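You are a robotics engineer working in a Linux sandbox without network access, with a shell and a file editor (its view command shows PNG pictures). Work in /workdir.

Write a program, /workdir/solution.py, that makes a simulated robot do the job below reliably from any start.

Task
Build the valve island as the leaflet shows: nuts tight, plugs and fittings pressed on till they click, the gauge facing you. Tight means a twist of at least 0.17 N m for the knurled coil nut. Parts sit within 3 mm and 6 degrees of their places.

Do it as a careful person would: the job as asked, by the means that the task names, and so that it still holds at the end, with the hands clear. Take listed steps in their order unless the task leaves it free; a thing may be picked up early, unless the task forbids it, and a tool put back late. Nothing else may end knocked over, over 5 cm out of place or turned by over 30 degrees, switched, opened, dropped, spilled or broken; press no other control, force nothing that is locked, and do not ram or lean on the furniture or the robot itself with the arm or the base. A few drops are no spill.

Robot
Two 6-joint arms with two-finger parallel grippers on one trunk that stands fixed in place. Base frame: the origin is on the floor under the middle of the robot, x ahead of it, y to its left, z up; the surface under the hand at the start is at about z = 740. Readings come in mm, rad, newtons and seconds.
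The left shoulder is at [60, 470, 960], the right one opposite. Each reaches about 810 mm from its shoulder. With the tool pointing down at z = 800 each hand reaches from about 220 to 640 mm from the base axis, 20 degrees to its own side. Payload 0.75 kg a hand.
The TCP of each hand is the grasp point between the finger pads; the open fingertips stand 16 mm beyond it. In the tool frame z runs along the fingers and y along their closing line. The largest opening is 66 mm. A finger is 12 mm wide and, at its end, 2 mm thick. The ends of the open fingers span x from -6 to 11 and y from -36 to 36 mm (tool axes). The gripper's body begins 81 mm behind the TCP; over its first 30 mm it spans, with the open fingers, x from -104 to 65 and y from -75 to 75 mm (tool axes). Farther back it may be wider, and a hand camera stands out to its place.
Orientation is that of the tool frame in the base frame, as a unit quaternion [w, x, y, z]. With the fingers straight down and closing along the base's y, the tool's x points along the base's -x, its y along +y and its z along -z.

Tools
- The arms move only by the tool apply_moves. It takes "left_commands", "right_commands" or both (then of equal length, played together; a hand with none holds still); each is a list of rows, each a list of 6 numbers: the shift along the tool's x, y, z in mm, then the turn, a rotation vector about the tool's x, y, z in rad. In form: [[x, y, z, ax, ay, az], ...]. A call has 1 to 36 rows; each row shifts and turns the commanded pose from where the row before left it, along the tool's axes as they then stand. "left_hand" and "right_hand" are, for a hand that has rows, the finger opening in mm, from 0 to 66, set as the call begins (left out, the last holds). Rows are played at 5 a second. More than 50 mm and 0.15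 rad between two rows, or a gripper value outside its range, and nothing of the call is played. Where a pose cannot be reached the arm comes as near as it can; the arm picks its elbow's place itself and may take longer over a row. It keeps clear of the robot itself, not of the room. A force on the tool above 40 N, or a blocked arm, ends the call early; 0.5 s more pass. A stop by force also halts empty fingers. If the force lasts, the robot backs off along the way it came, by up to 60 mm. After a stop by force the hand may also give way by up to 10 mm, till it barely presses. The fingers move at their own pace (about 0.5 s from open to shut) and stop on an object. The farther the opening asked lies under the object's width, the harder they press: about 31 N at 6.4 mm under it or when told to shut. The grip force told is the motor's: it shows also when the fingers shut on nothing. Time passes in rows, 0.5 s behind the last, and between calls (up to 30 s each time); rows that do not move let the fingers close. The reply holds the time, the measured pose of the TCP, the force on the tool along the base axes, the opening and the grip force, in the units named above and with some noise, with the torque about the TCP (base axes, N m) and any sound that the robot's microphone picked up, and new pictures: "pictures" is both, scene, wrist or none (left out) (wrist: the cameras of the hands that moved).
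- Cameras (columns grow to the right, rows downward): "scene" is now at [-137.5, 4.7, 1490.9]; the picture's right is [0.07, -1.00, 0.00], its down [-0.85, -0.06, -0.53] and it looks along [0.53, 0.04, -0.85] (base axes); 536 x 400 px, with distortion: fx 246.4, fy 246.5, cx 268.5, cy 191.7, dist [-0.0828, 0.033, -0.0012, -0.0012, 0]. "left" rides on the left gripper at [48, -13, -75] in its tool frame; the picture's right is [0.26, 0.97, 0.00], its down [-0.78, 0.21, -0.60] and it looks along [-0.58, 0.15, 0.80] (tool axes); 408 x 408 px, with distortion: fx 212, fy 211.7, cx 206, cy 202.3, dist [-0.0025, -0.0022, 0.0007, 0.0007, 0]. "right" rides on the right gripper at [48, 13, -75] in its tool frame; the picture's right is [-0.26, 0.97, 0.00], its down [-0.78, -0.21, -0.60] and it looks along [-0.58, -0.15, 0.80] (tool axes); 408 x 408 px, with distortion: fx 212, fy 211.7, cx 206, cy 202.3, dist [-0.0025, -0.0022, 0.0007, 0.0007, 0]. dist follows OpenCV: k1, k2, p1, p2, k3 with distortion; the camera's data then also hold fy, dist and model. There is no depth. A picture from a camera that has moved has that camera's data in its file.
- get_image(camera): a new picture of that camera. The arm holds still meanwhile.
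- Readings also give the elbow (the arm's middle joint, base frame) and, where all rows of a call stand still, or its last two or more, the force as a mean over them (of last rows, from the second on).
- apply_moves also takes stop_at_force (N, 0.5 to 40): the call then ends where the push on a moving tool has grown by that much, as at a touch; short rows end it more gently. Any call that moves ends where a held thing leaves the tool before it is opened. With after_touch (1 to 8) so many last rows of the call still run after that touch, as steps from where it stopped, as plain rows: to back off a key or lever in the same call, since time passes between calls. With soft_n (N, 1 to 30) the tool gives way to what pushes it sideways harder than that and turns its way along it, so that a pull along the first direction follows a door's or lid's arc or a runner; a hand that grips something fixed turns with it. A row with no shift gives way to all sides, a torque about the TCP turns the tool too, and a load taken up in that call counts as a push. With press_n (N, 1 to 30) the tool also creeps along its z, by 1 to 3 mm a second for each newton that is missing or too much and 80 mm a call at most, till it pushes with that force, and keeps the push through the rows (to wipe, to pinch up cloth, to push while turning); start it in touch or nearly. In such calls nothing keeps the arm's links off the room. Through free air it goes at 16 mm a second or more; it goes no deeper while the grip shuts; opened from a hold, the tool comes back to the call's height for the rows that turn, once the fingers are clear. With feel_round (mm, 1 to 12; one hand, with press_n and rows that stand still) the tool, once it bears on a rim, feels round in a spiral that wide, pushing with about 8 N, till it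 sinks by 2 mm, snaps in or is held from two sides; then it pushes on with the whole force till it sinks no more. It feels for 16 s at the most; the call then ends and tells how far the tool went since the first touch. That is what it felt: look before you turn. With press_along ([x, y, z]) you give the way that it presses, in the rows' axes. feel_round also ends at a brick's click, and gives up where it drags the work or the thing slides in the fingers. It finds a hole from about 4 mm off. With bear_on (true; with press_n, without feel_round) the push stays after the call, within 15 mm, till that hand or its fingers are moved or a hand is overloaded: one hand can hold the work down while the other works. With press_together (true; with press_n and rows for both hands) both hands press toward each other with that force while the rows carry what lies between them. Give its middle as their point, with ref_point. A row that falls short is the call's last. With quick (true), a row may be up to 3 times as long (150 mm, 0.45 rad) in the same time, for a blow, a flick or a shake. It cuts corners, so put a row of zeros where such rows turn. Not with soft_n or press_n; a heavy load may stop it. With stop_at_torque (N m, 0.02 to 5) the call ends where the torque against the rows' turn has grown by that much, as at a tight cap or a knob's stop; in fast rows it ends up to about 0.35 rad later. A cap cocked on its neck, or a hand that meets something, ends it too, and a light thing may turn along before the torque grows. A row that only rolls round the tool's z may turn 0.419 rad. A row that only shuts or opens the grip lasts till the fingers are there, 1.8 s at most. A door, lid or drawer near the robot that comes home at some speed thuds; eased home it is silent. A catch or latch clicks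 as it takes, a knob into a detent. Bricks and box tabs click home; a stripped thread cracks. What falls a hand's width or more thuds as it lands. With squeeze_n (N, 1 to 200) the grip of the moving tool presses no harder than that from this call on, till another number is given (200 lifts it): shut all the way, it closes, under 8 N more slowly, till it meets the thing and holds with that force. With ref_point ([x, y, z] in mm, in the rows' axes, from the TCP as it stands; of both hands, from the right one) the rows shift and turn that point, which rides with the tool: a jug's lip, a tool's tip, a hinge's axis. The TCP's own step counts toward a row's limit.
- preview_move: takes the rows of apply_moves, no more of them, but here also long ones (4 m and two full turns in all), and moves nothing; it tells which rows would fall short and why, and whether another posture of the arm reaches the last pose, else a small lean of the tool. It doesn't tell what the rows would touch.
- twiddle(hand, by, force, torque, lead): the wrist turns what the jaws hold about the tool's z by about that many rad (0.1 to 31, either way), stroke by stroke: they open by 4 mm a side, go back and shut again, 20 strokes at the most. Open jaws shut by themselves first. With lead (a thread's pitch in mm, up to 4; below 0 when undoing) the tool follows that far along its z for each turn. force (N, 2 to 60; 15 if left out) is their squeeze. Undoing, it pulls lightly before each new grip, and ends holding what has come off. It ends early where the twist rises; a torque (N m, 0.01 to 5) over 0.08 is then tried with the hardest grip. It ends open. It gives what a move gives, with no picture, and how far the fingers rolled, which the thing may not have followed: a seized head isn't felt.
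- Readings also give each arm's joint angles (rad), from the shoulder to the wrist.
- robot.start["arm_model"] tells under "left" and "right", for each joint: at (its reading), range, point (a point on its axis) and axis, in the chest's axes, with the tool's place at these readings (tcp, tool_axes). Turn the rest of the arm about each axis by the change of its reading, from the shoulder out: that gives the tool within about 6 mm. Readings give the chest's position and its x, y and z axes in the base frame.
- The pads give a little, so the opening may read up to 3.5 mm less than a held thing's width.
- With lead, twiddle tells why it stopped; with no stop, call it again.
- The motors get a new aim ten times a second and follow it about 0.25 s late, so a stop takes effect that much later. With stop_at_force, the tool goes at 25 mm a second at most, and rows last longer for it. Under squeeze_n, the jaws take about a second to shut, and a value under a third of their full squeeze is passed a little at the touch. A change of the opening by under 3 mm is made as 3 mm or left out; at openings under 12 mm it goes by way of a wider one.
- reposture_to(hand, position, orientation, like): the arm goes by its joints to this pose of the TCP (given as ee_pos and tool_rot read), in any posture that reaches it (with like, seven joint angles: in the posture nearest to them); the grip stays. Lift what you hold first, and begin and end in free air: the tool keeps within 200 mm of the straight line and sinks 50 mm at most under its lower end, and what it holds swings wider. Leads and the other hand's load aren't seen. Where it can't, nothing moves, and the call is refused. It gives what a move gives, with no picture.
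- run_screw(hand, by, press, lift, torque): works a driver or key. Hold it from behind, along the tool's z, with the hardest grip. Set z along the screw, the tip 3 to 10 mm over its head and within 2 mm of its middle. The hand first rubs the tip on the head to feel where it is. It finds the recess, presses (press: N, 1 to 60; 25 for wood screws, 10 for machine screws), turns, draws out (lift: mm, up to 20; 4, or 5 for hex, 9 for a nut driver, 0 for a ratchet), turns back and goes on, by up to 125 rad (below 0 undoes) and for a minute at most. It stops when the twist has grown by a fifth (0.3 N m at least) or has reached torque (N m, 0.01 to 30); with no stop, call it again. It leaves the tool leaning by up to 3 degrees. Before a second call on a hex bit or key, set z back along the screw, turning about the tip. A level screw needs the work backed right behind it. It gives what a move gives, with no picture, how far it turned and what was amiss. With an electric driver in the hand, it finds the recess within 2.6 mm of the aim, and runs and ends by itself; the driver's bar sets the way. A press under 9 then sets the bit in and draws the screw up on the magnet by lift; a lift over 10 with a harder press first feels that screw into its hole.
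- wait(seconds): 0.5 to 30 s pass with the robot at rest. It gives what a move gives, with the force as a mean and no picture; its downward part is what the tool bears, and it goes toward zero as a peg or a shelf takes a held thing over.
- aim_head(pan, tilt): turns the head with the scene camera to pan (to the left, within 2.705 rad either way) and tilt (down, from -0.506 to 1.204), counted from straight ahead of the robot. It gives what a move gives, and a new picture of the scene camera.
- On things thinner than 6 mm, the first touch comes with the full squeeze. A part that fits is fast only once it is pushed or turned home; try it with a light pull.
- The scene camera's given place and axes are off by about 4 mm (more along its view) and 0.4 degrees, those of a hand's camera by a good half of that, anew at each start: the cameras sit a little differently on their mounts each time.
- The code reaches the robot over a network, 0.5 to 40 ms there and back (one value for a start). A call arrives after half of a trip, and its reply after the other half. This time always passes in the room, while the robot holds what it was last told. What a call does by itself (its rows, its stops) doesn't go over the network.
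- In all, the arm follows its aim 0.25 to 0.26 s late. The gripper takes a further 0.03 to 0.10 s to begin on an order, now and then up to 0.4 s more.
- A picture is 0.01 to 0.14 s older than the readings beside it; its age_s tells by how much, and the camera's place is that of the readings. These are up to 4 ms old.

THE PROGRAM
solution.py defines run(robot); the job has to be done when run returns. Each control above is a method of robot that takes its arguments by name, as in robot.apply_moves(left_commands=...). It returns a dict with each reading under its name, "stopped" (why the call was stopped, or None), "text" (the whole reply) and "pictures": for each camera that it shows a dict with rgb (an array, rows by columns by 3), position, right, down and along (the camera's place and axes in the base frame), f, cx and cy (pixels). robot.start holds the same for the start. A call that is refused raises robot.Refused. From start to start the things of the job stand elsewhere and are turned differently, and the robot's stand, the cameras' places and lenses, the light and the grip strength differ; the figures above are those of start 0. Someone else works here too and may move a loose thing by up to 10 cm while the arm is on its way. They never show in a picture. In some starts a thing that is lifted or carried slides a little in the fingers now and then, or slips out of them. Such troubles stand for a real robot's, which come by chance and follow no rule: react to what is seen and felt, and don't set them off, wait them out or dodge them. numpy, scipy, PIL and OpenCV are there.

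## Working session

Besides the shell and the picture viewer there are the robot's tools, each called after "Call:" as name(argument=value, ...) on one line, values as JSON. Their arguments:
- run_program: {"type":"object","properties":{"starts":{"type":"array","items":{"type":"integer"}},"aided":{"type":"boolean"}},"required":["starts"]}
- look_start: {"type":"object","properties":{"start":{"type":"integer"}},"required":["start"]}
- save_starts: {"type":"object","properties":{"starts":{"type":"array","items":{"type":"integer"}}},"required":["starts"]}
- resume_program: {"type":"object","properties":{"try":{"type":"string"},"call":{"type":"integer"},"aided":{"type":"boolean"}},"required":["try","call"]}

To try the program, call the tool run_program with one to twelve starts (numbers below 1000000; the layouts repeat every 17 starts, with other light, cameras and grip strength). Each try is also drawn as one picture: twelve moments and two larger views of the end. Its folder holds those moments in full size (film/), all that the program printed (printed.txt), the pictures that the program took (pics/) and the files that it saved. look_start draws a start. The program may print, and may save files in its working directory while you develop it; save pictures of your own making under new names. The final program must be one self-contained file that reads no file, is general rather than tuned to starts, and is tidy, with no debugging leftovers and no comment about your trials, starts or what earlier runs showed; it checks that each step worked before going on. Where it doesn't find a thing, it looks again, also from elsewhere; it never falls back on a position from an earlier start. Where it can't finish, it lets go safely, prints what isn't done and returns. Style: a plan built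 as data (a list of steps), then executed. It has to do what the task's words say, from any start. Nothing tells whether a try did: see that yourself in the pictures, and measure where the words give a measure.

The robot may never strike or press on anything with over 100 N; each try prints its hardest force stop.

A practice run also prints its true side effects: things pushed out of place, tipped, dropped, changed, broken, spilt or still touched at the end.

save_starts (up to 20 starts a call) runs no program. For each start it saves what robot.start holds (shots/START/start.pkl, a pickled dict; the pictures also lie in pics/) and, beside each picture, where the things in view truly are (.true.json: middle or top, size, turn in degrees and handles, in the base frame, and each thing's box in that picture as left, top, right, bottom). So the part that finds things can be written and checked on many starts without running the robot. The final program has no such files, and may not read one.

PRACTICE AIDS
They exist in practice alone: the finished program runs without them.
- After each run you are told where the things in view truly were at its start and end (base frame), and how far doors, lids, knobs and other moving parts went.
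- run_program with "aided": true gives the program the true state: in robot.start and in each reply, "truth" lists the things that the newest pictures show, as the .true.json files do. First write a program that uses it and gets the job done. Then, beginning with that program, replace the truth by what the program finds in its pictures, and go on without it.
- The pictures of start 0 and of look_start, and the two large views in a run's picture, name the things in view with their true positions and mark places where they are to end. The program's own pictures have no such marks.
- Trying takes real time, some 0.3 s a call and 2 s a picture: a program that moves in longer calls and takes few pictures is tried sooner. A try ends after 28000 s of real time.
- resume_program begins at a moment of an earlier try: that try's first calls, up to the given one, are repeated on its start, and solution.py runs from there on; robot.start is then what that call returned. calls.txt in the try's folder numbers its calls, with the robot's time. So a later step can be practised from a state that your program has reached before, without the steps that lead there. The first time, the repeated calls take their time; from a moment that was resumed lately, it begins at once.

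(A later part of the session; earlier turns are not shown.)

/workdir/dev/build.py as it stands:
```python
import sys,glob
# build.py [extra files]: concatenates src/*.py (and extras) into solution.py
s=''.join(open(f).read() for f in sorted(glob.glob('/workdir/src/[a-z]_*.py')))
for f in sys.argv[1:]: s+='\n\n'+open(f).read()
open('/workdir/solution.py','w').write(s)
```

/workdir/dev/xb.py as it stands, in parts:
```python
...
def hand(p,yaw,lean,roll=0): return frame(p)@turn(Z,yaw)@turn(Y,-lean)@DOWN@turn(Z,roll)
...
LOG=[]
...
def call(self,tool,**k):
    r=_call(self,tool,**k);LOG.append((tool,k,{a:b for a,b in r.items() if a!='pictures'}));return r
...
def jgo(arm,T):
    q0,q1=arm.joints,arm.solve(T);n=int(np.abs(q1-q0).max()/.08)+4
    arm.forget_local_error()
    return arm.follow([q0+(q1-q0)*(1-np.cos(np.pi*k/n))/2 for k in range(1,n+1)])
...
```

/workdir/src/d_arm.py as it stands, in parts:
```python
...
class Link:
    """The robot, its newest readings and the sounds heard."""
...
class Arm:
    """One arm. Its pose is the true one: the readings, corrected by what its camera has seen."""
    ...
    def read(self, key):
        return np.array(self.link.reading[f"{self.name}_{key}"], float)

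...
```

Call:
run_program(starts=[0])

```text
start 0: the program ran to its end; ended at 83 s after 95 calls; force stops 0; side effects: none; picture: runs/008_start0/film.png
truly, at the start (base frame, mm): blue valve middle [379.0, 102.0, 753.0], turned -88.0 degrees; solenoid coil middle [624.0, 258.0, 755.0], turned -58.0 degrees; green valve middle [394.0, 237.0, 753.0], turned -106.0 degrees; solenoid coil middle [471.0, 71.0, 755.0], turned -78.0 degrees; red valve middle [377.0, 147.0, 753.0], turned -90.0 degrees; solenoid coil middle [585.0, 139.0, 755.0], turned -113.0 degrees; knurled coil nut middle [397.0, -220.0, 748.0], turned 121.0 degrees; coil plug middle [464.0, -199.0, 754.0], turned -125.0 degrees; knurled coil nut middle [477.0, -314.0, 748.0], turned 72.0 degrees; coil plug middle [527.0, -311.0, 754.0], turned -113.0 degrees; knurled coil nut middle [445.0, -249.0, 748.0], turned 88.0 degrees; coil plug middle [499.0, -247.0, 754.0], turned -75.0 degrees; bronze silencer middle [605.0, -250.0, 770.0], turned -68.0 degrees; bronze silencer middle [631.0, -315.0, 770.0], turned -68.0 degrees; stem elbow middle [660.0, -235.0, 765.0], turned -68.0 degrees; pressure gauge middle [683.0, -294.0, 778.0], turned -68.0 degrees
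truly, at the end (base frame, mm): blue valve middle [379.0, 102.0, 753.0], turned -88.0 degrees; solenoid coil middle [624.0, 258.0, 755.0], turned -58.0 degrees; green valve middle [394.0, 237.0, 753.0], turned -106.0 degrees; solenoid coil middle [471.0, 71.0, 755.0], turned -78.0 degrees; red valve middle [377.0, 147.0, 753.0], turned -90.0 degrees; solenoid coil middle [585.0, 139.0, 755.0], turned -113.0 degrees; knurled coil nut middle [397.0, -220.0, 748.0], turned 121.0 degrees; coil plug middle [464.0, -199.0, 754.0], turned -125.0 degrees; knurled coil nut middle [445.0, -249.0, 748.0], turned 88.0 degrees; coil plug middle [499.0, -247.0, 754.0], turned -75.0 degrees; bronze silencer middle [605.0, -250.0, 770.0], turned -68.0 degrees; bronze silencer middle [631.0, -315.0, 770.0], turned -68.0 degrees; stem elbow middle [660.0, -235.0, 765.0], turned -68.0 degrees; pressure gauge middle [683.0, -294.0, 778.0], turned -68.0 degrees; white star segment middle [483.0, 423.0, 746.0], turned -86.0 degrees; valve island leaflet middle [843.0, 79.0, 873.0], turned -81.0 degrees
 0.  6. -2.  0. -2.  0.] q [ -2.9  50.7 -25.2  -2.1  16.4 -12.2] [550.    0.2 866.4] 64.9
-4 c [ 0.  2. -2.  0. -2.  0.] q [ -2.5  40.6 -23.2  -1.8  10.6 -12.2] [550.3   1.9 872.6] 65.6
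-4 c [ 0. -2. -2.  0. -2.  0.] q [ -2.7  40.5 -27.   -2.   16.7 -14.2] [550.6   1.3 873.9] 66.4
still c [ 0. -2. -2.  0. -2.  0.] q [ -3.   35.6 -18.7  -5.8   6.6  -9.2] [550.9   1.9 874.9] 67.1
big c [40. -2. -2.  0. -2.  0.] q [ 40.1  34.9 -18.1  -7.2   9.5  -7.2] [530.2  22.  875.2] 67.8
still c [40. -2. -2.  0. -2.  0.] q [ 40.9  34.5 -18.   -7.    9.1  -7.2] [529.8  22.5 875.4] 68.6
still c [40. -2. -2.  0. -2.  0.] q [ 40.9  34.1 -18.1  -7.1   9.3  -7.2] [529.8  22.5 875.7] 69.3
+2 c [42. -2. -2.  0. -2.  0.] q [ 41.   33.6 -18.1  -7.1  12.6  -7.2] [529.7  21.9 875.9] 70.0
still c [42. -2. -2.  0. -2.  0.] q [ 41.1  33.8 -19.4  -6.9  13.2  -7.2] [529.7  22.  876.2] 70.7
+2 c [44. -2. -2.  0. -2.  0.] q [ 41.1  33.4 -21.5  -7.   13.4  -7.2] [529.9  22.3 877.3] 71.4
still c [44. -2. -2.  0. -2.  0.] q [ 41.   33.1 -21.8  -7.1  13.2  -7.2] [530.   22.4 877.6] 72.1
+2 c [46. -2. -2.  0. -2.  0.] q [ 41.2  33.9 -30.8  -6.   18.7  -7.2] [530.5  22.8 880.1] 72.8
still c [46. -2. -2.  0. -2.  0.] q [ 41.3  33.5 -31.   -6.   18.7  -7.2] [530.5  22.9 880.5] 73.6
-4 c [42. -2. -2.  0. -2.  0.] q [ 41.1  33.2 -26.9  -6.1  13.   -7.2] [530.4  23.3 879.4] 74.4
-4 c [38. -2. -2.  0. -2.  0.] q [ 41.3  32.6 -21.7  -5.9   7.5  -7.2] [530.   23.7 878. ] 75.1
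-4 c [34. -2. -2.  0. -2.  0.] q [ 40.4  32.5 -21.4  -2.   12.9  -7.2] [529.8  22.4 877.3] 75.8
-4 c [30. -2. -2.  0. -2.  0.] q [ 33.5  32.4 -21.6  -0.    9.7 -11.2] [533.1  19.9 877.3] 76.7
-4 c [26. -2. -2.  0. -2.  0.] q [ 32.6  32.7 -24.5  -1.8  16.5 -11.2] [533.8  18.5 878.1] 77.4
-4 c [22. -2. -2.  0. -2.  0.] q [ 26.9  32.1 -24.5  -2.   12.9 -11.2] [536.7  16.5 878.7] 78.1
-4 c [18. -2. -2.  0. -2.  0.] q [ 23.1  31.9 -24.6  -2.   12.9 -11.2] [538.6  14.7 878.9] 78.8
-4 c [14. -2. -2.  0. -2.  0.] q [ 18.1  32.1 -23.3  -3.9   6.1 -11.2] [541.3  13.3 878.8] 79.6
-4 c [10. -2. -2.  0. -2.  0.] q [ 15.3  32.  -15.2  -6.    0.2  -9.2] [542.3  11.8 876.3] 80.3
-4 c [ 6. -2. -2.  0. -2.  0.] q [ 12.3  31.1 -14.8  -7.2   6.2  -4.2] [543.6   9.1 876.6] 81.2
-4 c [ 2. -2. -2.  0. -2.  0.] q [  7.6  30.9 -15.1  -7.1   4.9  -2.2] [546.    7.2 876.9] 81.9
-4 c [-2. -2. -2.  0. -2.  0.] q [ 2.1 30.2 -7.5 -8.9 -4.1 -2.2] [548.3   5.  875.1] 82.6
still c [-2. -2. -2.  0. -2.  0.] q [ 1.5 30.  -7.5 -8.9 -4.1 -2.2] [548.6   4.7 875.2] 83.3
```

```bash
cd /workdir && cat runs/008_start0/printed.txt | cut -c1-130
```

```text
still c [0. 0. 0. 0. 0. 0.] q [ -7.8   8.4 -12.3   0.1  12.   -5.2] [552.9  -0.4 889.7] 12.9
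still c [0. 0. 0. 0. 0. 0.] q [ -7.8   8.8 -12.7   0.   11.8  -5.2] [552.9  -0.3 889.6] 13.6
still c [0. 0. 0. 0. 0. 0.] q [ -7.7   8.9 -12.9   0.   11.6  -5.2] [552.9  -0.2 889.6] 14.3
wait [ -6.8   9.9 -14.4  -0.   11.7  -7.2] [552.6   0.4 889.5]
big c [ 0.  0. 40.  0.  0.  0.] q [ -6.7  12.7  17.9  -4.2  11.6 -11.2] [549.4  -4.8 875.9] 20.6
still c [ 0.  0. 40.  0.  0.  0.] q [ -6.4  12.7  22.6  -6.   10.3 -11.2] [548.9  -5.2 874.4] 21.3
still c [ 0.  0. 40.  0.  0.  0.] q [ -6.3  12.6  23.3  -6.1  10.  -11.2] [548.8  -5.2 874.2] 22.0
+2 c [ 0.  0. 42.  0.  0.  0.] q [-6.  12.8 30.7 -8.9  6.3 -7.2] [548.3  -5.7 871.8] 22.8
still c [ 0.  0. 42.  0.  0.  0.] q [-6.  12.9 30.7 -8.9  6.2 -7.2] [548.3  -5.7 871.7] 23.5
+2 c [ 0.  0. 44.  0.  0.  0.] q [-6.  13.  30.5 -8.9  6.  -7.2] [548.3  -5.6 871.7] 24.2
still c [ 0.  0. 44.  0.  0.  0.] q [-5.8 13.  30.7 -8.9  6.2 -7.2] [548.2  -5.6 871.6] 24.9
+2 c [ 0.  0. 46.  0.  0.  0.] q [-5.8 13.1 30.1 -7.  12.5 -7.2] [547.8  -6.6 871.3] 25.7
still c [ 0.  0. 46.  0.  0.  0.] q [-5.7 13.6 29.4 -5.9 12.5 -7.2] [547.7  -6.4 871.1] 26.5
-4 c [ 0.  0. 42.  0.  0.  0.] q [ -5.6  15.   17.8  -0.   18.2 -16.2] [548.   -5.4 873.6] 27.2
-4 c [ 0.  0. 38.  0.  0.  0.] q [ -6.   15.   18.3  -0.    9.8 -16.2] [548.5  -4.1 873.8] 27.9
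-4 c [ 0.  0. 34.  0.  0.  0.] q [ -6.   15.1  18.3   0.    9.7 -16.2] [548.5  -4.1 873.7] 28.6
-4 c [ 0.  0. 30.  0.  0.  0.] q [ -6.   15.   17.9  -0.1  11.3 -12.2] [548.5  -4.3 873.9] 29.3
-4 c [ 0.  0. 26.  0.  0.  0.] q [ -5.5  14.8   6.    0.8  16.6 -14.2] [549.3  -3.2 878.2] 30.0
-4 c [ 0.  0. 22.  0.  0.  0.] q [ -5.6  14.8   6.   -0.2  14.6 -14.2] [549.5  -2.9 878.4] 30.7
-4 c [ 0.  0. 18.  0.  0.  0.] q [ -5.6  15.3   4.7  -0.   10.1 -14.2] [549.8  -1.9 878.7] 31.4
-4 c [ 0.  0. 14.  0.  0.  0.] q [ -5.9  15.7  -2.8   2.9  14.4 -14.2] [550.3  -1.6 880.7] 32.1
-4 c [ 0.  0. 10.  0.  0.  0.] q [-5.5 15.3 -2.5 -7.   4.8 -7.2] [551.5  -0.1 882.5] 32.9
-4 c [0. 0. 6. 0. 0. 0.] q [-5.6 15.2 -2.  -6.9  6.6 -7.2] [551.4  -0.6 882.3] 33.6
-4 c [0. 0. 2. 0. 0. 0.] q [ -5.2  15.8 -15.3  -7.2  14.2  -7.2] [552.4   0.1 886.7] 34.3
-4 c [ 0.  0. -2.  0.  0.  0.] q [ -4.7  16.1 -23.4  -5.9  19.1  -9.2] [552.6   0.6 889.2] 35.0
still c [ 0.  0. -2.  0.  0.  0.] q [ -5.1  15.9 -23.6  -4.   19.   -9.2] [552.6   0.6 889.2] 35.7
big c [ 0.  0. -2.  0. 40.  0.] q [ -4.6  16.4 -23.2  -5.8  46.1  -9.2] [551.3  -4.5 887.7] 36.4
still c [ 0.  0. -2.  0. 40.  0.] q [ -4.5  16.6 -23.6  -5.8  47.5  -9.2] [551.2  -4.6 887.6] 37.1
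still c [ 0.  0. -2.  0. 40.  0.] q [ -4.3  16.8 -23.5  -5.8  47.4  -9.2] [551.1  -4.5 887.5] 37.8
+2 c [ 0.  0. -2.  0. 42.  0.] q [ -4.6  16.3 -16.1  -5.8  46.2  -7.2] [550.5  -5.5 885.1] 38.6
still c [ 0.  0. -2.  0. 42.  0.] q [ -4.4  16.3 -16.   -5.7  46.4  -7.2] [550.4  -5.5 885. ] 39.3
+2 c [ 0.  0. -2.  0. 44.  0.] q [ -4.7  16.4 -16.6  -1.9  52.7  -7.2] [549.9  -6.5 884.4] 40.0
still c [ 0.  0. -2.  0. 44.  0.] q [ -4.6  16.5 -16.7  -1.9  52.4  -7.2] [549.9  -6.4 884.4] 40.7
+2 c [ 0.  0. -2.  0. 46.  0.] q [ -4.6  16.5 -16.7  -1.9  52.4  -7.2] [549.9  -6.4 884.4] 41.4
still c [ 0.  0. -2.  0. 46.  0.] q [ -4.5  16.9 -17.4  -1.8  52.6  -7.2] [549.9  -6.3 884.4] 42.1
-4 c [ 0.  0. -2.  0. 42.  0.] q [ -4.3  17.  -17.5  -1.8  54.4  -9.2] [549.7  -6.5 884.3] 42.8
-4 c [ 0.  0. -2.  0. 38.  0.] q [ -3.9  18.2 -29.7   0.4  55.7 -14.2] [550.4  -4.8 887.8] 43.5
-4 c [ 0.  0. -2.  0. 34.  0.] q [ -4.   18.1 -26.9  -3.9  51.3 -14.2] [550.9  -4.6 887.5] 44.2
-4 c [ 0.  0. -2.  0. 30.  0.] q [ -4.   18.5 -24.6  -3.8  40.5 -12.2] [551.1  -2.9 886.8] 45.0
-4 c [ 0.  0. -2.  0. 26.  0.] q [ -4.1  18.4 -24.   -3.7  39.2 -12.2] [551.1  -2.8 886.7] 45.7
-4 c [ 0.  0. -2.  0. 22.  0.] q [ -3.9  20.  -27.2  -3.9  32.2 -11.2] [551.7  -1.  887.2] 46.4
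-4 c [ 0.  0. -2.  0. 18.  0.] q [ -3.8  20.3 -27.3  -4.2  32.  -11.2] [551.7  -0.9 887.1] 47.1
-4 c [ 0.  0. -2.  0. 14.  0.] q [ -3.9  21.6 -36.   -4.2  37.8 -11.2] [552.3  -0.9 889.3] 47.8
-4 c [ 0.  0. -2.  0. 10.  0.] q [ -4.   23.4 -34.    2.8  23.3 -12.2] [552.    1.8 887.1] 48.5
-4 c [ 0.  0. -2.  0.  6.  0.] q [ -3.5  22.5 -27.3   0.8  16.4 -14.2] [551.6   2.3 885.7] 49.2
-4 c [ 0.  0. -2.  0.  2.  0.] q [ -3.5  22.6 -26.7  -0.1  17.  -14.2] [551.6   2.  885.5] 50.0
-4 c [ 0.  0. -2.  0. -2.  0.] q [ -3.2  22.7 -37.    1.1  17.8 -18.2] [552.3   3.5 889.2] 50.7
still c [ 0.  0. -2.  0. -2.  0.] q [ -3.6  22.8 -32.3   0.8  11.3 -18.2] [552.4   3.9 887.7] 51.4
big c [ 0. 40. -2.  0. -2.  0.] q [ -3.4  56.7 -32.1   0.9  14.  -18.2] [550.5   1.2 864.7] 52.1
still c [ 0. 40. -2.  0. -2.  0.] q [ -3.8  57.9 -31.9   0.8  12.7 -18.2] [550.6   1.1 863.9] 52.8
still c [ 0. 40. -2.  0. -2.  0.] q [ -3.5  58.1 -31.9  -0.1  12.5 -18.2] [550.6   1.2 863.9] 53.5
+2 c [ 0. 42. -2.  0. -2.  0.] q [ -3.5  58.8 -33.    0.1  13.1 -18.2] [550.6   1.2 863.8] 54.2
still c [ 0. 42. -2.  0. -2.  0.] q [ -3.5  58.9 -33.    0.1  13.1 -18.2] [550.6   1.2 863.7] 54.9
+2 c [ 0. 44. -2.  0. -2.  0.] q [ -3.5  59.5 -33.6  -0.1  13.3 -16.2] [550.6   1.2 863.6] 55.6
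still c [ 0. 44. -2.  0. -2.  0.] q [ -3.5  59.7 -33.5  -0.1  13.2 -16.2] [550.6   1.2 863.4] 56.4
+2 c [ 0. 46. -2.  0. -2.  0.] q [ -3.4  60.3 -29.6  -0.2  10.6 -11.2] [550.3   1.1 861.6] 57.1
still c [ 0. 46. -2.  0. -2.  0.] q [ -3.3  60.4 -29.4  -0.2  10.8 -11.2] [550.2   1.1 861.5] 57.8
-4 c [ 0. 42. -2.  0. -2.  0.] q [ -3.3  60.4 -28.9  -0.1  11.3 -11.2] [550.1   0.9 861.3] 58.5
-4 c [ 0. 38. -2.  0. -2.  0.] q [ -3.3  60.4 -29.1   0.9  18.1 -12.2] [549.7  -0.3 860.9] 59.2
-4 c [ 0. 34. -2.  0. -2.  0.] q [ -3.2  59.8 -30.2   3.1  13.5 -14.2] [549.7   0.9 861.7] 59.9
-4 c [ 0. 30. -2.  0. -2.  0.] q [ -3.3  59.6 -30.3   5.   15.5 -18.2] [549.5   0.6 861.6] 60.6
-4 c [ 0. 26. -2.  0. -2.  0.] q [ -3.2  59.7 -33.6  -2.   20.2 -12.2] [550.4  -0.1 863.4] 61.3
-4 c [ 0. 22. -2.  0. -2.  0.] q [ -3.1  59.9 -28.9  -4.1  11.6  -9.2] [550.4   0.8 862.1] 62.0
-4 c [ 0. 18. -2.  0. -2.  0.] q [ -3.2  59.4 -24.2  -6.2  11.7  -7.2] [550.2  -0.1 860.9] 62.8
-4 c [ 0. 14. -2.  0. -2.  0.] q [ -3.3  58.8 -24.4  -1.9  16.7 -11.2] [549.6  -0.8 860.6] 63.5
-4 c [ 0. 10. -2.  0. -2.  0.] q [ -3.3  52.8 -24.9  -2.1  12.7 -11.2] [550.2   0.5 865. ] 64.2
-4 c [ 0.  6. -2.  0. -2.  0.] q [ -2.9  50.7 -25.2  -2.1  16.4 -12.2] [550.    0.2 866.4] 64.9
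-4 c [ 0.  2. -2.  0. -2.  0.] q [ -2.5  40.6 -23.2  -1.8  10.6 -12.2] [550.3   1.9 872.6] 65.6
-4 c [ 0. -2. -2.  0. -2.  0.] q [ -2.7  40.5 -27.   -2.   16.7 -14.2] [550.6   1.3 873.9] 66.4
still c [ 0. -2. -2.  0. -2.  0.] q [ -3.   35.6 -18.7  -5.8   6.6  -9.2] [550.9   1.9 874.9] 67.1
big c [40. -2. -2.  0. -2.  0.] q [ 40.1  34.9 -18.1  -7.2   9.5  -7.2] [530.2  22.  875.2] 67.8
still c [40. -2. -2.  0. -2.  0.] q [ 40.9  34.5 -18.   -7.    9.1  -7.2] [529.8  22.5 875.4] 68.6
still c [40. -2. -2.  0. -2.  0.] q [ 40.9  34.1 -18.1  -7.1   9.3  -7.2] [529.8  22.5 875.7] 69.3
+2 c [42. -2. -2.  0. -2.  0.] q [ 41.   33.6 -18.1  -7.1  12.6  -7.2] [529.7  21.9 875.9] 70.0
still c [42. -2. -2.  0. -2.  0.] q [ 41.1  33.8 -19.4  -6.9  13.2  -7.2] [529.7  22.  876.2] 70.7
+2 c [44. -2. -2.  0. -2.  0.] q [ 41.1  33.4 -21.5  -7.   13.4  -7.2] [529.9  22.3 877.3] 71.4
still c [44. -2. -2.  0. -2.  0.] q [ 41.   33.1 -21.8  -7.1  13.2  -7.2] [530.   22.4 877.6] 72.1
+2 c [46. -2. -2.  0. -2.  0.] q [ 41.2  33.9 -30.8  -6.   18.7  -7.2] [530.5  22.8 880.1] 72.8
still c [46. -2. -2.  0. -2.  0.] q [ 41.3  33.5 -31.   -6.   18.7  -7.2] [530.5  22.9 880.5] 73.6
-4 c [42. -2. -2.  0. -2.  0.] q [ 41.1  33.2 -26.9  -6.1  13.   -7.2] [530.4  23.3 879.4] 74.4
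-4 c [38. -2. -2.  0. -2.  0.] q [ 41.3  32.6 -21.7  -5.9   7.5  -7.2] [530.   23.7 878. ] 75.1
-4 c [34. -2. -2.  0. -2.  0.] q [ 40.4  32.5 -21.4  -2.   12.9  -7.2] [529.8  22.4 877.3] 75.8
-4 c [30. -2. -2.  0. -2.  0.] q [ 33.5  32.4 -21.6  -0.    9.7 -11.2] [533.1  19.9 877.3] 76.7
-4 c [26. -2. -2.  0. -2.  0.] q [ 32.6  32.7 -24.5  -1.8  16.5 -11.2] [533.8  18.5 878.1] 77.4
-4 c [22. -2. -2.  0. -2.  0.] q [ 26.9  32.1 -24.5  -2.   12.9 -11.2] [536.7  16.5 878.7] 78.1
-4 c [18. -2. -2.  0. -2.  0.] q [ 23.1  31.9 -24.6  -2.   12.9 -11.2] [538.6  14.7 878.9] 78.8
-4 c [14. -2. -2.  0. -2.  0.] q [ 18.1  32.1 -23.3  -3.9   6.1 -11.2] [541.3  13.3 878.8] 79.6
-4 c [10. -2. -2.  0. -2.  0.] q [ 15.3  32.  -15.2  -6.    0.2  -9.2] [542.3  11.8 876.3] 80.3
-4 c [ 6. -2. -2.  0. -2.  0.] q [ 12.3  31.1 -14.8  -7.2   6.2  -4.2] [543.6   9.1 876.6] 81.2
-4 c [ 2. -2. -2.  0. -2.  0.] q [  7.6  30.9 -15.1  -7.1   4.9  -2.2] [546.    7.2 876.9] 81.9
-4 c [-2. -2. -2.  0. -2.  0.] q [ 2.1 30.2 -7.5 -8.9 -4.1 -2.2] [548.3   5.  875.1] 82.6
still c [-2. -2. -2.  0. -2.  0.] q [ 1.5 30.  -7.5 -8.9 -4.1 -2.2] [548.6   4.7 875.2] 83.3
```

```bash
cd /workdir && head -c 1200 runs/008_start0/calls.txt | tail -c 600; cat > dev/x2.py <<'EOF'
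def run(robot):
    link=Link(robot);L,R=Arm(link,'left'),Arm(link,'right')
    try:
        jgo(L,hand((400,300,1000),0,0))
        for T in (hand((550,0,890),0,48,180),hand((430,-150,850),0,20,180)):
          jgo(R,T)
          c0=R.joints
          for name,row in (('1e-3mm',[0,.001,0,0,0,0]),('.1mm',[0,.1,0,0,0,0]),('1mm',[0,1,0,0,0,0]),('1e-4rad',[0,0,0,0,1e-4,0]),('2e-3rad',[0,0,0,0,2e-3,0])):
            for k in range(8):
                s=1 if k%2 else -1
                link.call('apply_moves',right_commands=[[s*x for x in row]])
                print(name,((R.joints-c0)*1000).round(1),R.read('ee_pos'))
    finally: pickle.dump(LOG,open('log.pkl','wb'))
EOF
python dev/build.py dev/xb.py dev/x2.py
```

```text
9 35.7 s apply_moves
30 36.4 s apply_moves
31 37.1 s apply_moves
32 37.8 s apply_moves
33 38.6 s apply_moves
34 39.3 s apply_moves
35 40.0 s apply_moves
36 40.7 s apply_moves
37 41.4 s apply_moves
38 42.1 s apply_moves
39 42.8 s apply_moves
40 43.5 s apply_moves
41 44.2 s apply_moves
42 45.0 s apply_moves
43 45.7 s apply_moves
44 46.4 s apply_moves
45 47.1 s apply_moves
46 47.8 s apply_moves
47 48.5 s apply_moves
48 49.2 s apply_moves
49 50.0 s apply_moves
50 50.7 s apply_moves
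51 51.4 s apply_moves
52 52.1 s apply_moves
53 52.8 s apply_moves
54 53.5 s apply_moves
55 54.2 s apply_moves
56 54.9
```

Call:
run_program(starts=[0])

```text
start 0: the program ran to its end; ended at 73 s after 84 calls; force stops 0; side effects: none; picture: runs/009_start0/film.png
truly, at the start (base frame, mm): blue valve middle [379.0, 102.0, 753.0], turned -88.0 degrees; solenoid coil middle [624.0, 258.0, 755.0], turned -58.0 degrees; green valve middle [394.0, 237.0, 753.0], turned -106.0 degrees; solenoid coil middle [471.0, 71.0, 755.0], turned -78.0 degrees; red valve middle [377.0, 147.0, 753.0], turned -90.0 degrees; solenoid coil middle [585.0, 139.0, 755.0], turned -113.0 degrees; knurled coil nut middle [397.0, -220.0, 748.0], turned 121.0 degrees; coil plug middle [464.0, -199.0, 754.0], turned -125.0 degrees; knurled coil nut middle [477.0, -314.0, 748.0], turned 72.0 degrees; coil plug middle [527.0, -311.0, 754.0], turned -113.0 degrees; knurled coil nut middle [445.0, -249.0, 748.0], turned 88.0 degrees; coil plug middle [499.0, -247.0, 754.0], turned -75.0 degrees; bronze silencer middle [605.0, -250.0, 770.0], turned -68.0 degrees; bronze silencer middle [631.0, -315.0, 770.0], turned -68.0 degrees; stem elbow middle [660.0, -235.0, 765.0], turned -68.0 degrees; pressure gauge middle [683.0, -294.0, 778.0], turned -68.0 degrees
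truly, at the end (base frame, mm): blue valve middle [379.0, 102.0, 753.0], turned -88.0 degrees; solenoid coil middle [624.0, 258.0, 755.0], turned -58.0 degrees; green valve middle [394.0, 237.0, 753.0], turned -106.0 degrees; solenoid coil middle [471.0, 71.0, 755.0], turned -78.0 degrees; red valve middle [377.0, 147.0, 753.0], turned -90.0 degrees; solenoid coil middle [585.0, 139.0, 755.0], turned -113.0 degrees; knurled coil nut middle [397.0, -220.0, 748.0], turned 121.0 degrees; coil plug middle [464.0, -199.0, 754.0], turned -125.0 degrees; knurled coil nut middle [477.0, -314.0, 748.0], turned 72.0 degrees; coil plug middle [527.0, -311.0, 754.0], turned -113.0 degrees; knurled coil nut middle [445.0, -249.0, 748.0], turned 88.0 degrees; coil plug middle [499.0, -247.0, 754.0], turned -75.0 degrees; stem elbow middle [660.0, -235.0, 765.0], turned -68.0 degrees; fittings block middle [644.0, -272.0, 749.0], turned -68.0 degrees; white star segment middle [483.0, 423.0, 746.0], turned -86.0 degrees; white star segment middle [583.0, 422.0, 746.0], turned -93.0 degrees
10.6   1.1  -0.1  -7. ] [552.1   2.1 887.6]
1e-3mm [-0.1 -0.1  0.1 -0.   0.1  0. ] [ 431.3 -151.5  851.1]
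1e-3mm [-0.4 -0.5  0.5  0.2  0.1  0. ] [ 431.3 -151.6  851.2]
1e-3mm [-0.2 -0.6  0.6  0.3  0.2  0. ] [ 431.2 -151.6  851.2]
1e-3mm [-0.3 -0.7  0.7  0.3  0.3  0. ] [ 431.2 -151.7  851.2]
1e-3mm [-0.5 -1.3  1.5  0.1 -0.2  0. ] [ 431.2 -151.8  851.3]
1e-3mm [-0.6 -1.4  1.7  0.1 -0.1  0. ] [ 431.2 -151.9  851.3]
1e-3mm [-0.6 -1.6  1.7  0.1 -0.1  0. ] [ 431.2 -151.9  851.4]
1e-3mm [-1.  -2.1  1.8 -0.   0.2  0. ] [ 431.3 -152.1  851.6]
.1mm [-1.1 -2.4  2.3  0.   0.   0. ] [ 431.3 -152.2  851.6]
.1mm [-1.1 -2.7  2.3  0.   0.1  0. ] [ 431.3 -152.2  851.7]
.1mm [-1.2 -2.7  2.4 -0.   0.2  0. ] [ 431.3 -152.3  851.7]
.1mm [-1.5 -3.7  3.9 -0.2 -1.8  0. ] [ 431.3 -152.4  851.8]
.1mm [-1.6 -4.   4.1 -0.2 -1.6  0. ] [ 431.3 -152.5  851.9]
.1mm [-1.5 -4.2  5.1 -0.3 -2.1  0. ] [ 431.1 -152.6  851.7]
.1mm [-1.6 -4.4  5.5 -0.2 -2.5  0. ] [ 431.1 -152.6  851.7]
.1mm [-1.5 -5.2  6.1 -0.1 -1.8  0. ] [ 430.9 -152.8  851.9]
1mm [-1.6 -5.5  6.2 -0.2 -1.6  0. ] [ 430.9 -152.9  852. ]
1mm [-1.6 -5.7  6.2 -0.2 -1.6  0. ] [ 430.9 -152.9  852.1]
1mm [-1.8 -5.   5.2 -0.3  1.6  0. ] [ 430.9 -153.3  851.9]
1mm [-1.9 -5.5  5.9 -0.3 -1.8 -1. ] [ 431.1 -152.9  852.1]
1mm [-1.9 -5.5  5.9 -0.3 -1.8 -1. ] [ 431.1 -152.9  852.1]
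1mm [-1.9 -5.7  5.9 -0.3 -1.7 -1. ] [ 431.1 -152.9  852.2]
1mm [-1.9 -5.9  5.6 -0.3 -0.5 -1. ] [ 431.1 -153.   852.3]
1mm [-1.9 -6.2  5.7 -0.3 -0.4 -1. ] [ 431.1 -153.   852.4]
1e-4rad [-1.8 -6.1  5.2 -0.3 -0.7 -1. ] [ 431.2 -152.8  852.5]
1e-4rad [-1.8 -6.1  5.2 -0.3 -0.7 -1. ] [ 431.2 -152.8  852.5]
1e-4rad [-2.  -6.3  5.3  0.2 -0.8 -1. ] [ 431.2 -152.8  852.6]
1e-4rad [-2.  -6.6  5.3  0.2 -0.7 -1. ] [ 431.2 -152.8  852.7]
1e-4rad [-2.  -6.6  5.3  0.2 -0.7 -1. ] [ 431.2 -152.8  852.7]
1e-4rad [-2.4 -6.7  5.1  1.1 -0.8 -1. ] [ 431.3 -152.8  852.8]
1e-4rad [-2.4 -6.9  5.1  1.1 -0.7 -1. ] [ 431.3 -152.8  852.9]
1e-4rad [-2.4 -7.1  5.1  1.1 -0.6 -1. ] [ 431.3 -152.8  853. ]
2e-3rad [-2.4 -7.1  5.1  1.1 -0.6 -1. ] [ 431.3 -152.8  853. ]
2e-3rad [-2.5 -7.7  5.7  1.1 -0.3 -1. ] [ 431.2 -153.   853.1]
2e-3rad [-2.6 -7.8  5.5  1.1 -0.4 -1. ] [ 431.3 -153.   853.2]
2e-3rad [-2.8 -8.1  6.3  1.1 -1.8 -1. ] [ 431.3 -153.   853.2]
2e-3rad [-2.8 -8.4  6.3  1.1 -1.7 -1. ] [ 431.3 -153.   853.3]
2e-3rad [-2.8 -8.6  6.3  1.1 -1.7 -1. ] [ 431.3 -153.   853.4]
2e-3rad [-2.8 -8.6  6.3  1.1 -1.7 -1. ] [ 431.3 -153.   853.4]
2e-3rad [-2.7 -8.8  6.3  1.1 -1.6 -1. ] [ 431.3 -153.   853.5]
```

```bash
cd /workdir && head -45 runs/009_start0/printed.txt | cut -c1-130
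```

```text
1e-3mm [ 0.1  0.5 -1.3  0.2  0.5  0. ] [552.9  -0.4 889.7]
1e-3mm [ 0.2  0.9 -1.7  0.1  0.4  0. ] [552.9  -0.3 889.6]
1e-3mm [ 0.3  1.  -1.8  0.1  0.2  0. ] [552.9  -0.2 889.6]
1e-3mm [ 0.5  1.  -1.8  0.1  0.2  0. ] [552.8  -0.1 889.6]
1e-3mm [ 0.5  1.1 -1.9  0.1 -0.1  0. ] [552.8  -0.  889.6]
1e-3mm [ 0.5  1.3 -2.1 -0.3 -0.1 -2. ] [552.9   0.  889.6]
1e-3mm [ 0.7  1.8 -3.2 -0.   0.5 -2. ] [552.8   0.1 889.6]
1e-3mm [ 0.8  1.9 -3.4 -0.   0.3 -2. ] [552.8   0.2 889.6]
.1mm [ 0.9  2.1 -3.5 -0.   0.  -2. ] [552.8   0.3 889.5]
.1mm [ 0.9  2.2 -3.6 -0.  -0.2 -2. ] [552.8   0.4 889.5]
.1mm [ 1.1  2.5 -4.  -0.2  0.3 -2. ] [552.7   0.4 889.5]
.1mm [ 1.2  2.7 -4.2 -0.2  0.1 -2. ] [552.7   0.5 889.4]
.1mm [ 1.1  2.8 -4.5 -0.3 -0.3 -2. ] [552.8   0.6 889.5]
.1mm [ 1.3  2.8 -4.5 -0.2 -0.3 -2. ] [552.7   0.7 889.5]
.1mm [ 1.3  3.5 -5.6 -0.   0.3 -2. ] [552.7   0.7 889.4]
.1mm [ 1.4  3.6 -5.7 -0.   0.1 -2. ] [552.7   0.8 889.4]
1mm [  1.8   6.4 -10.6   1.    1.8  -6. ] [552.7   1.2 889.2]
1mm [  2.    6.4 -10.6   1.    1.8  -6. ] [552.6   1.3 889.2]
1mm [  2.    6.6 -10.7   1.    1.6  -6. ] [552.6   1.4 889.1]
1mm [  2.    6.6 -10.7   1.    1.6  -6. ] [552.6   1.4 889.1]
1mm [  2.1   7.3 -12.    1.2   2.   -6. ] [552.6   1.5 889.1]
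1mm [  2.2   7.2 -12.4   1.2   0.5  -6. ] [552.7   1.9 889.4]
1mm [  2.3   8.  -13.8   1.1   3.2  -6. ] [552.7   1.6 889.3]
1mm [  2.4   7.5 -13.    1.    0.3  -6. ] [552.7   2.1 889.4]
1e-4rad [  2.3   7.8 -12.9   1.1   0.1  -6. ] [552.7   2.1 889.2]
1e-4rad [  2.5   7.9 -12.8   1.1   0.3  -6. ] [552.6   2.1 889.1]
1e-4rad [  2.6   7.9 -12.6   1.    0.5  -6. ] [552.5   2.1 889. ]
1e-4rad [  2.8   8.4 -12.5   1.1   0.3  -6. ] [552.4   2.2 888.6]
1e-4rad [  2.8   8.6 -12.5   1.1   0.3  -6. ] [552.4   2.2 888.5]
1e-4rad [  2.9   8.6 -12.3   1.2   0.4  -6. ] [552.3   2.2 888.4]
1e-4rad [  2.9   8.7 -12.3   1.2   0.4  -6. ] [552.3   2.2 888.3]
1e-4rad [  3.1   8.8 -12.1   1.2   0.5  -6. ] [552.2   2.2 888.2]
2e-3rad [  3.    8.4 -11.    1.   -0.2  -6. ] [552.2   2.2 888.1]
2e-3rad [  2.8   8.4 -11.    1.   -0.2  -6. ] [552.3   2.1 888.1]
2e-3rad [  2.8   8.5 -11.    1.   -0.3  -6. ] [552.3   2.1 888. ]
2e-3rad [  2.8   8.6 -11.    1.   -0.3  -6. ] [552.3   2.1 887.9]
2e-3rad [  2.9   8.7 -10.8   1.1  -0.2  -7. ] [552.2   2.1 887.8]
2e-3rad [  2.9   8.8 -10.8   1.1  -0.2  -7. ] [552.2   2.1 887.7]
2e-3rad [  2.9   8.9 -10.8   1.1  -0.3  -7. ] [552.2   2.1 887.6]
2e-3rad [  3.    8.8 -10.6   1.1  -0.1  -7. ] [552.1   2.1 887.6]
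1e-3mm [-0.1 -0.1  0.1 -0.   0.1  0. ] [ 431.3 -151.5  851.1]
1e-3mm [-0.4 -0.5  0.5  0.2  0.1  0. ] [ 431.3 -151.6  851.2]
1e-3mm [-0.2 -0.6  0.6  0.3  0.2  0. ] [ 431.2 -151.6  851.2]
1e-3mm [-0.3 -0.7  0.7  0.3  0.3  0. ] [ 431.2 -151.7  851.2]
1e-3mm [-0.5 -1.3  1.5  0.1 -0.2  0. ] [ 431.2 -151.8  851.3]
```

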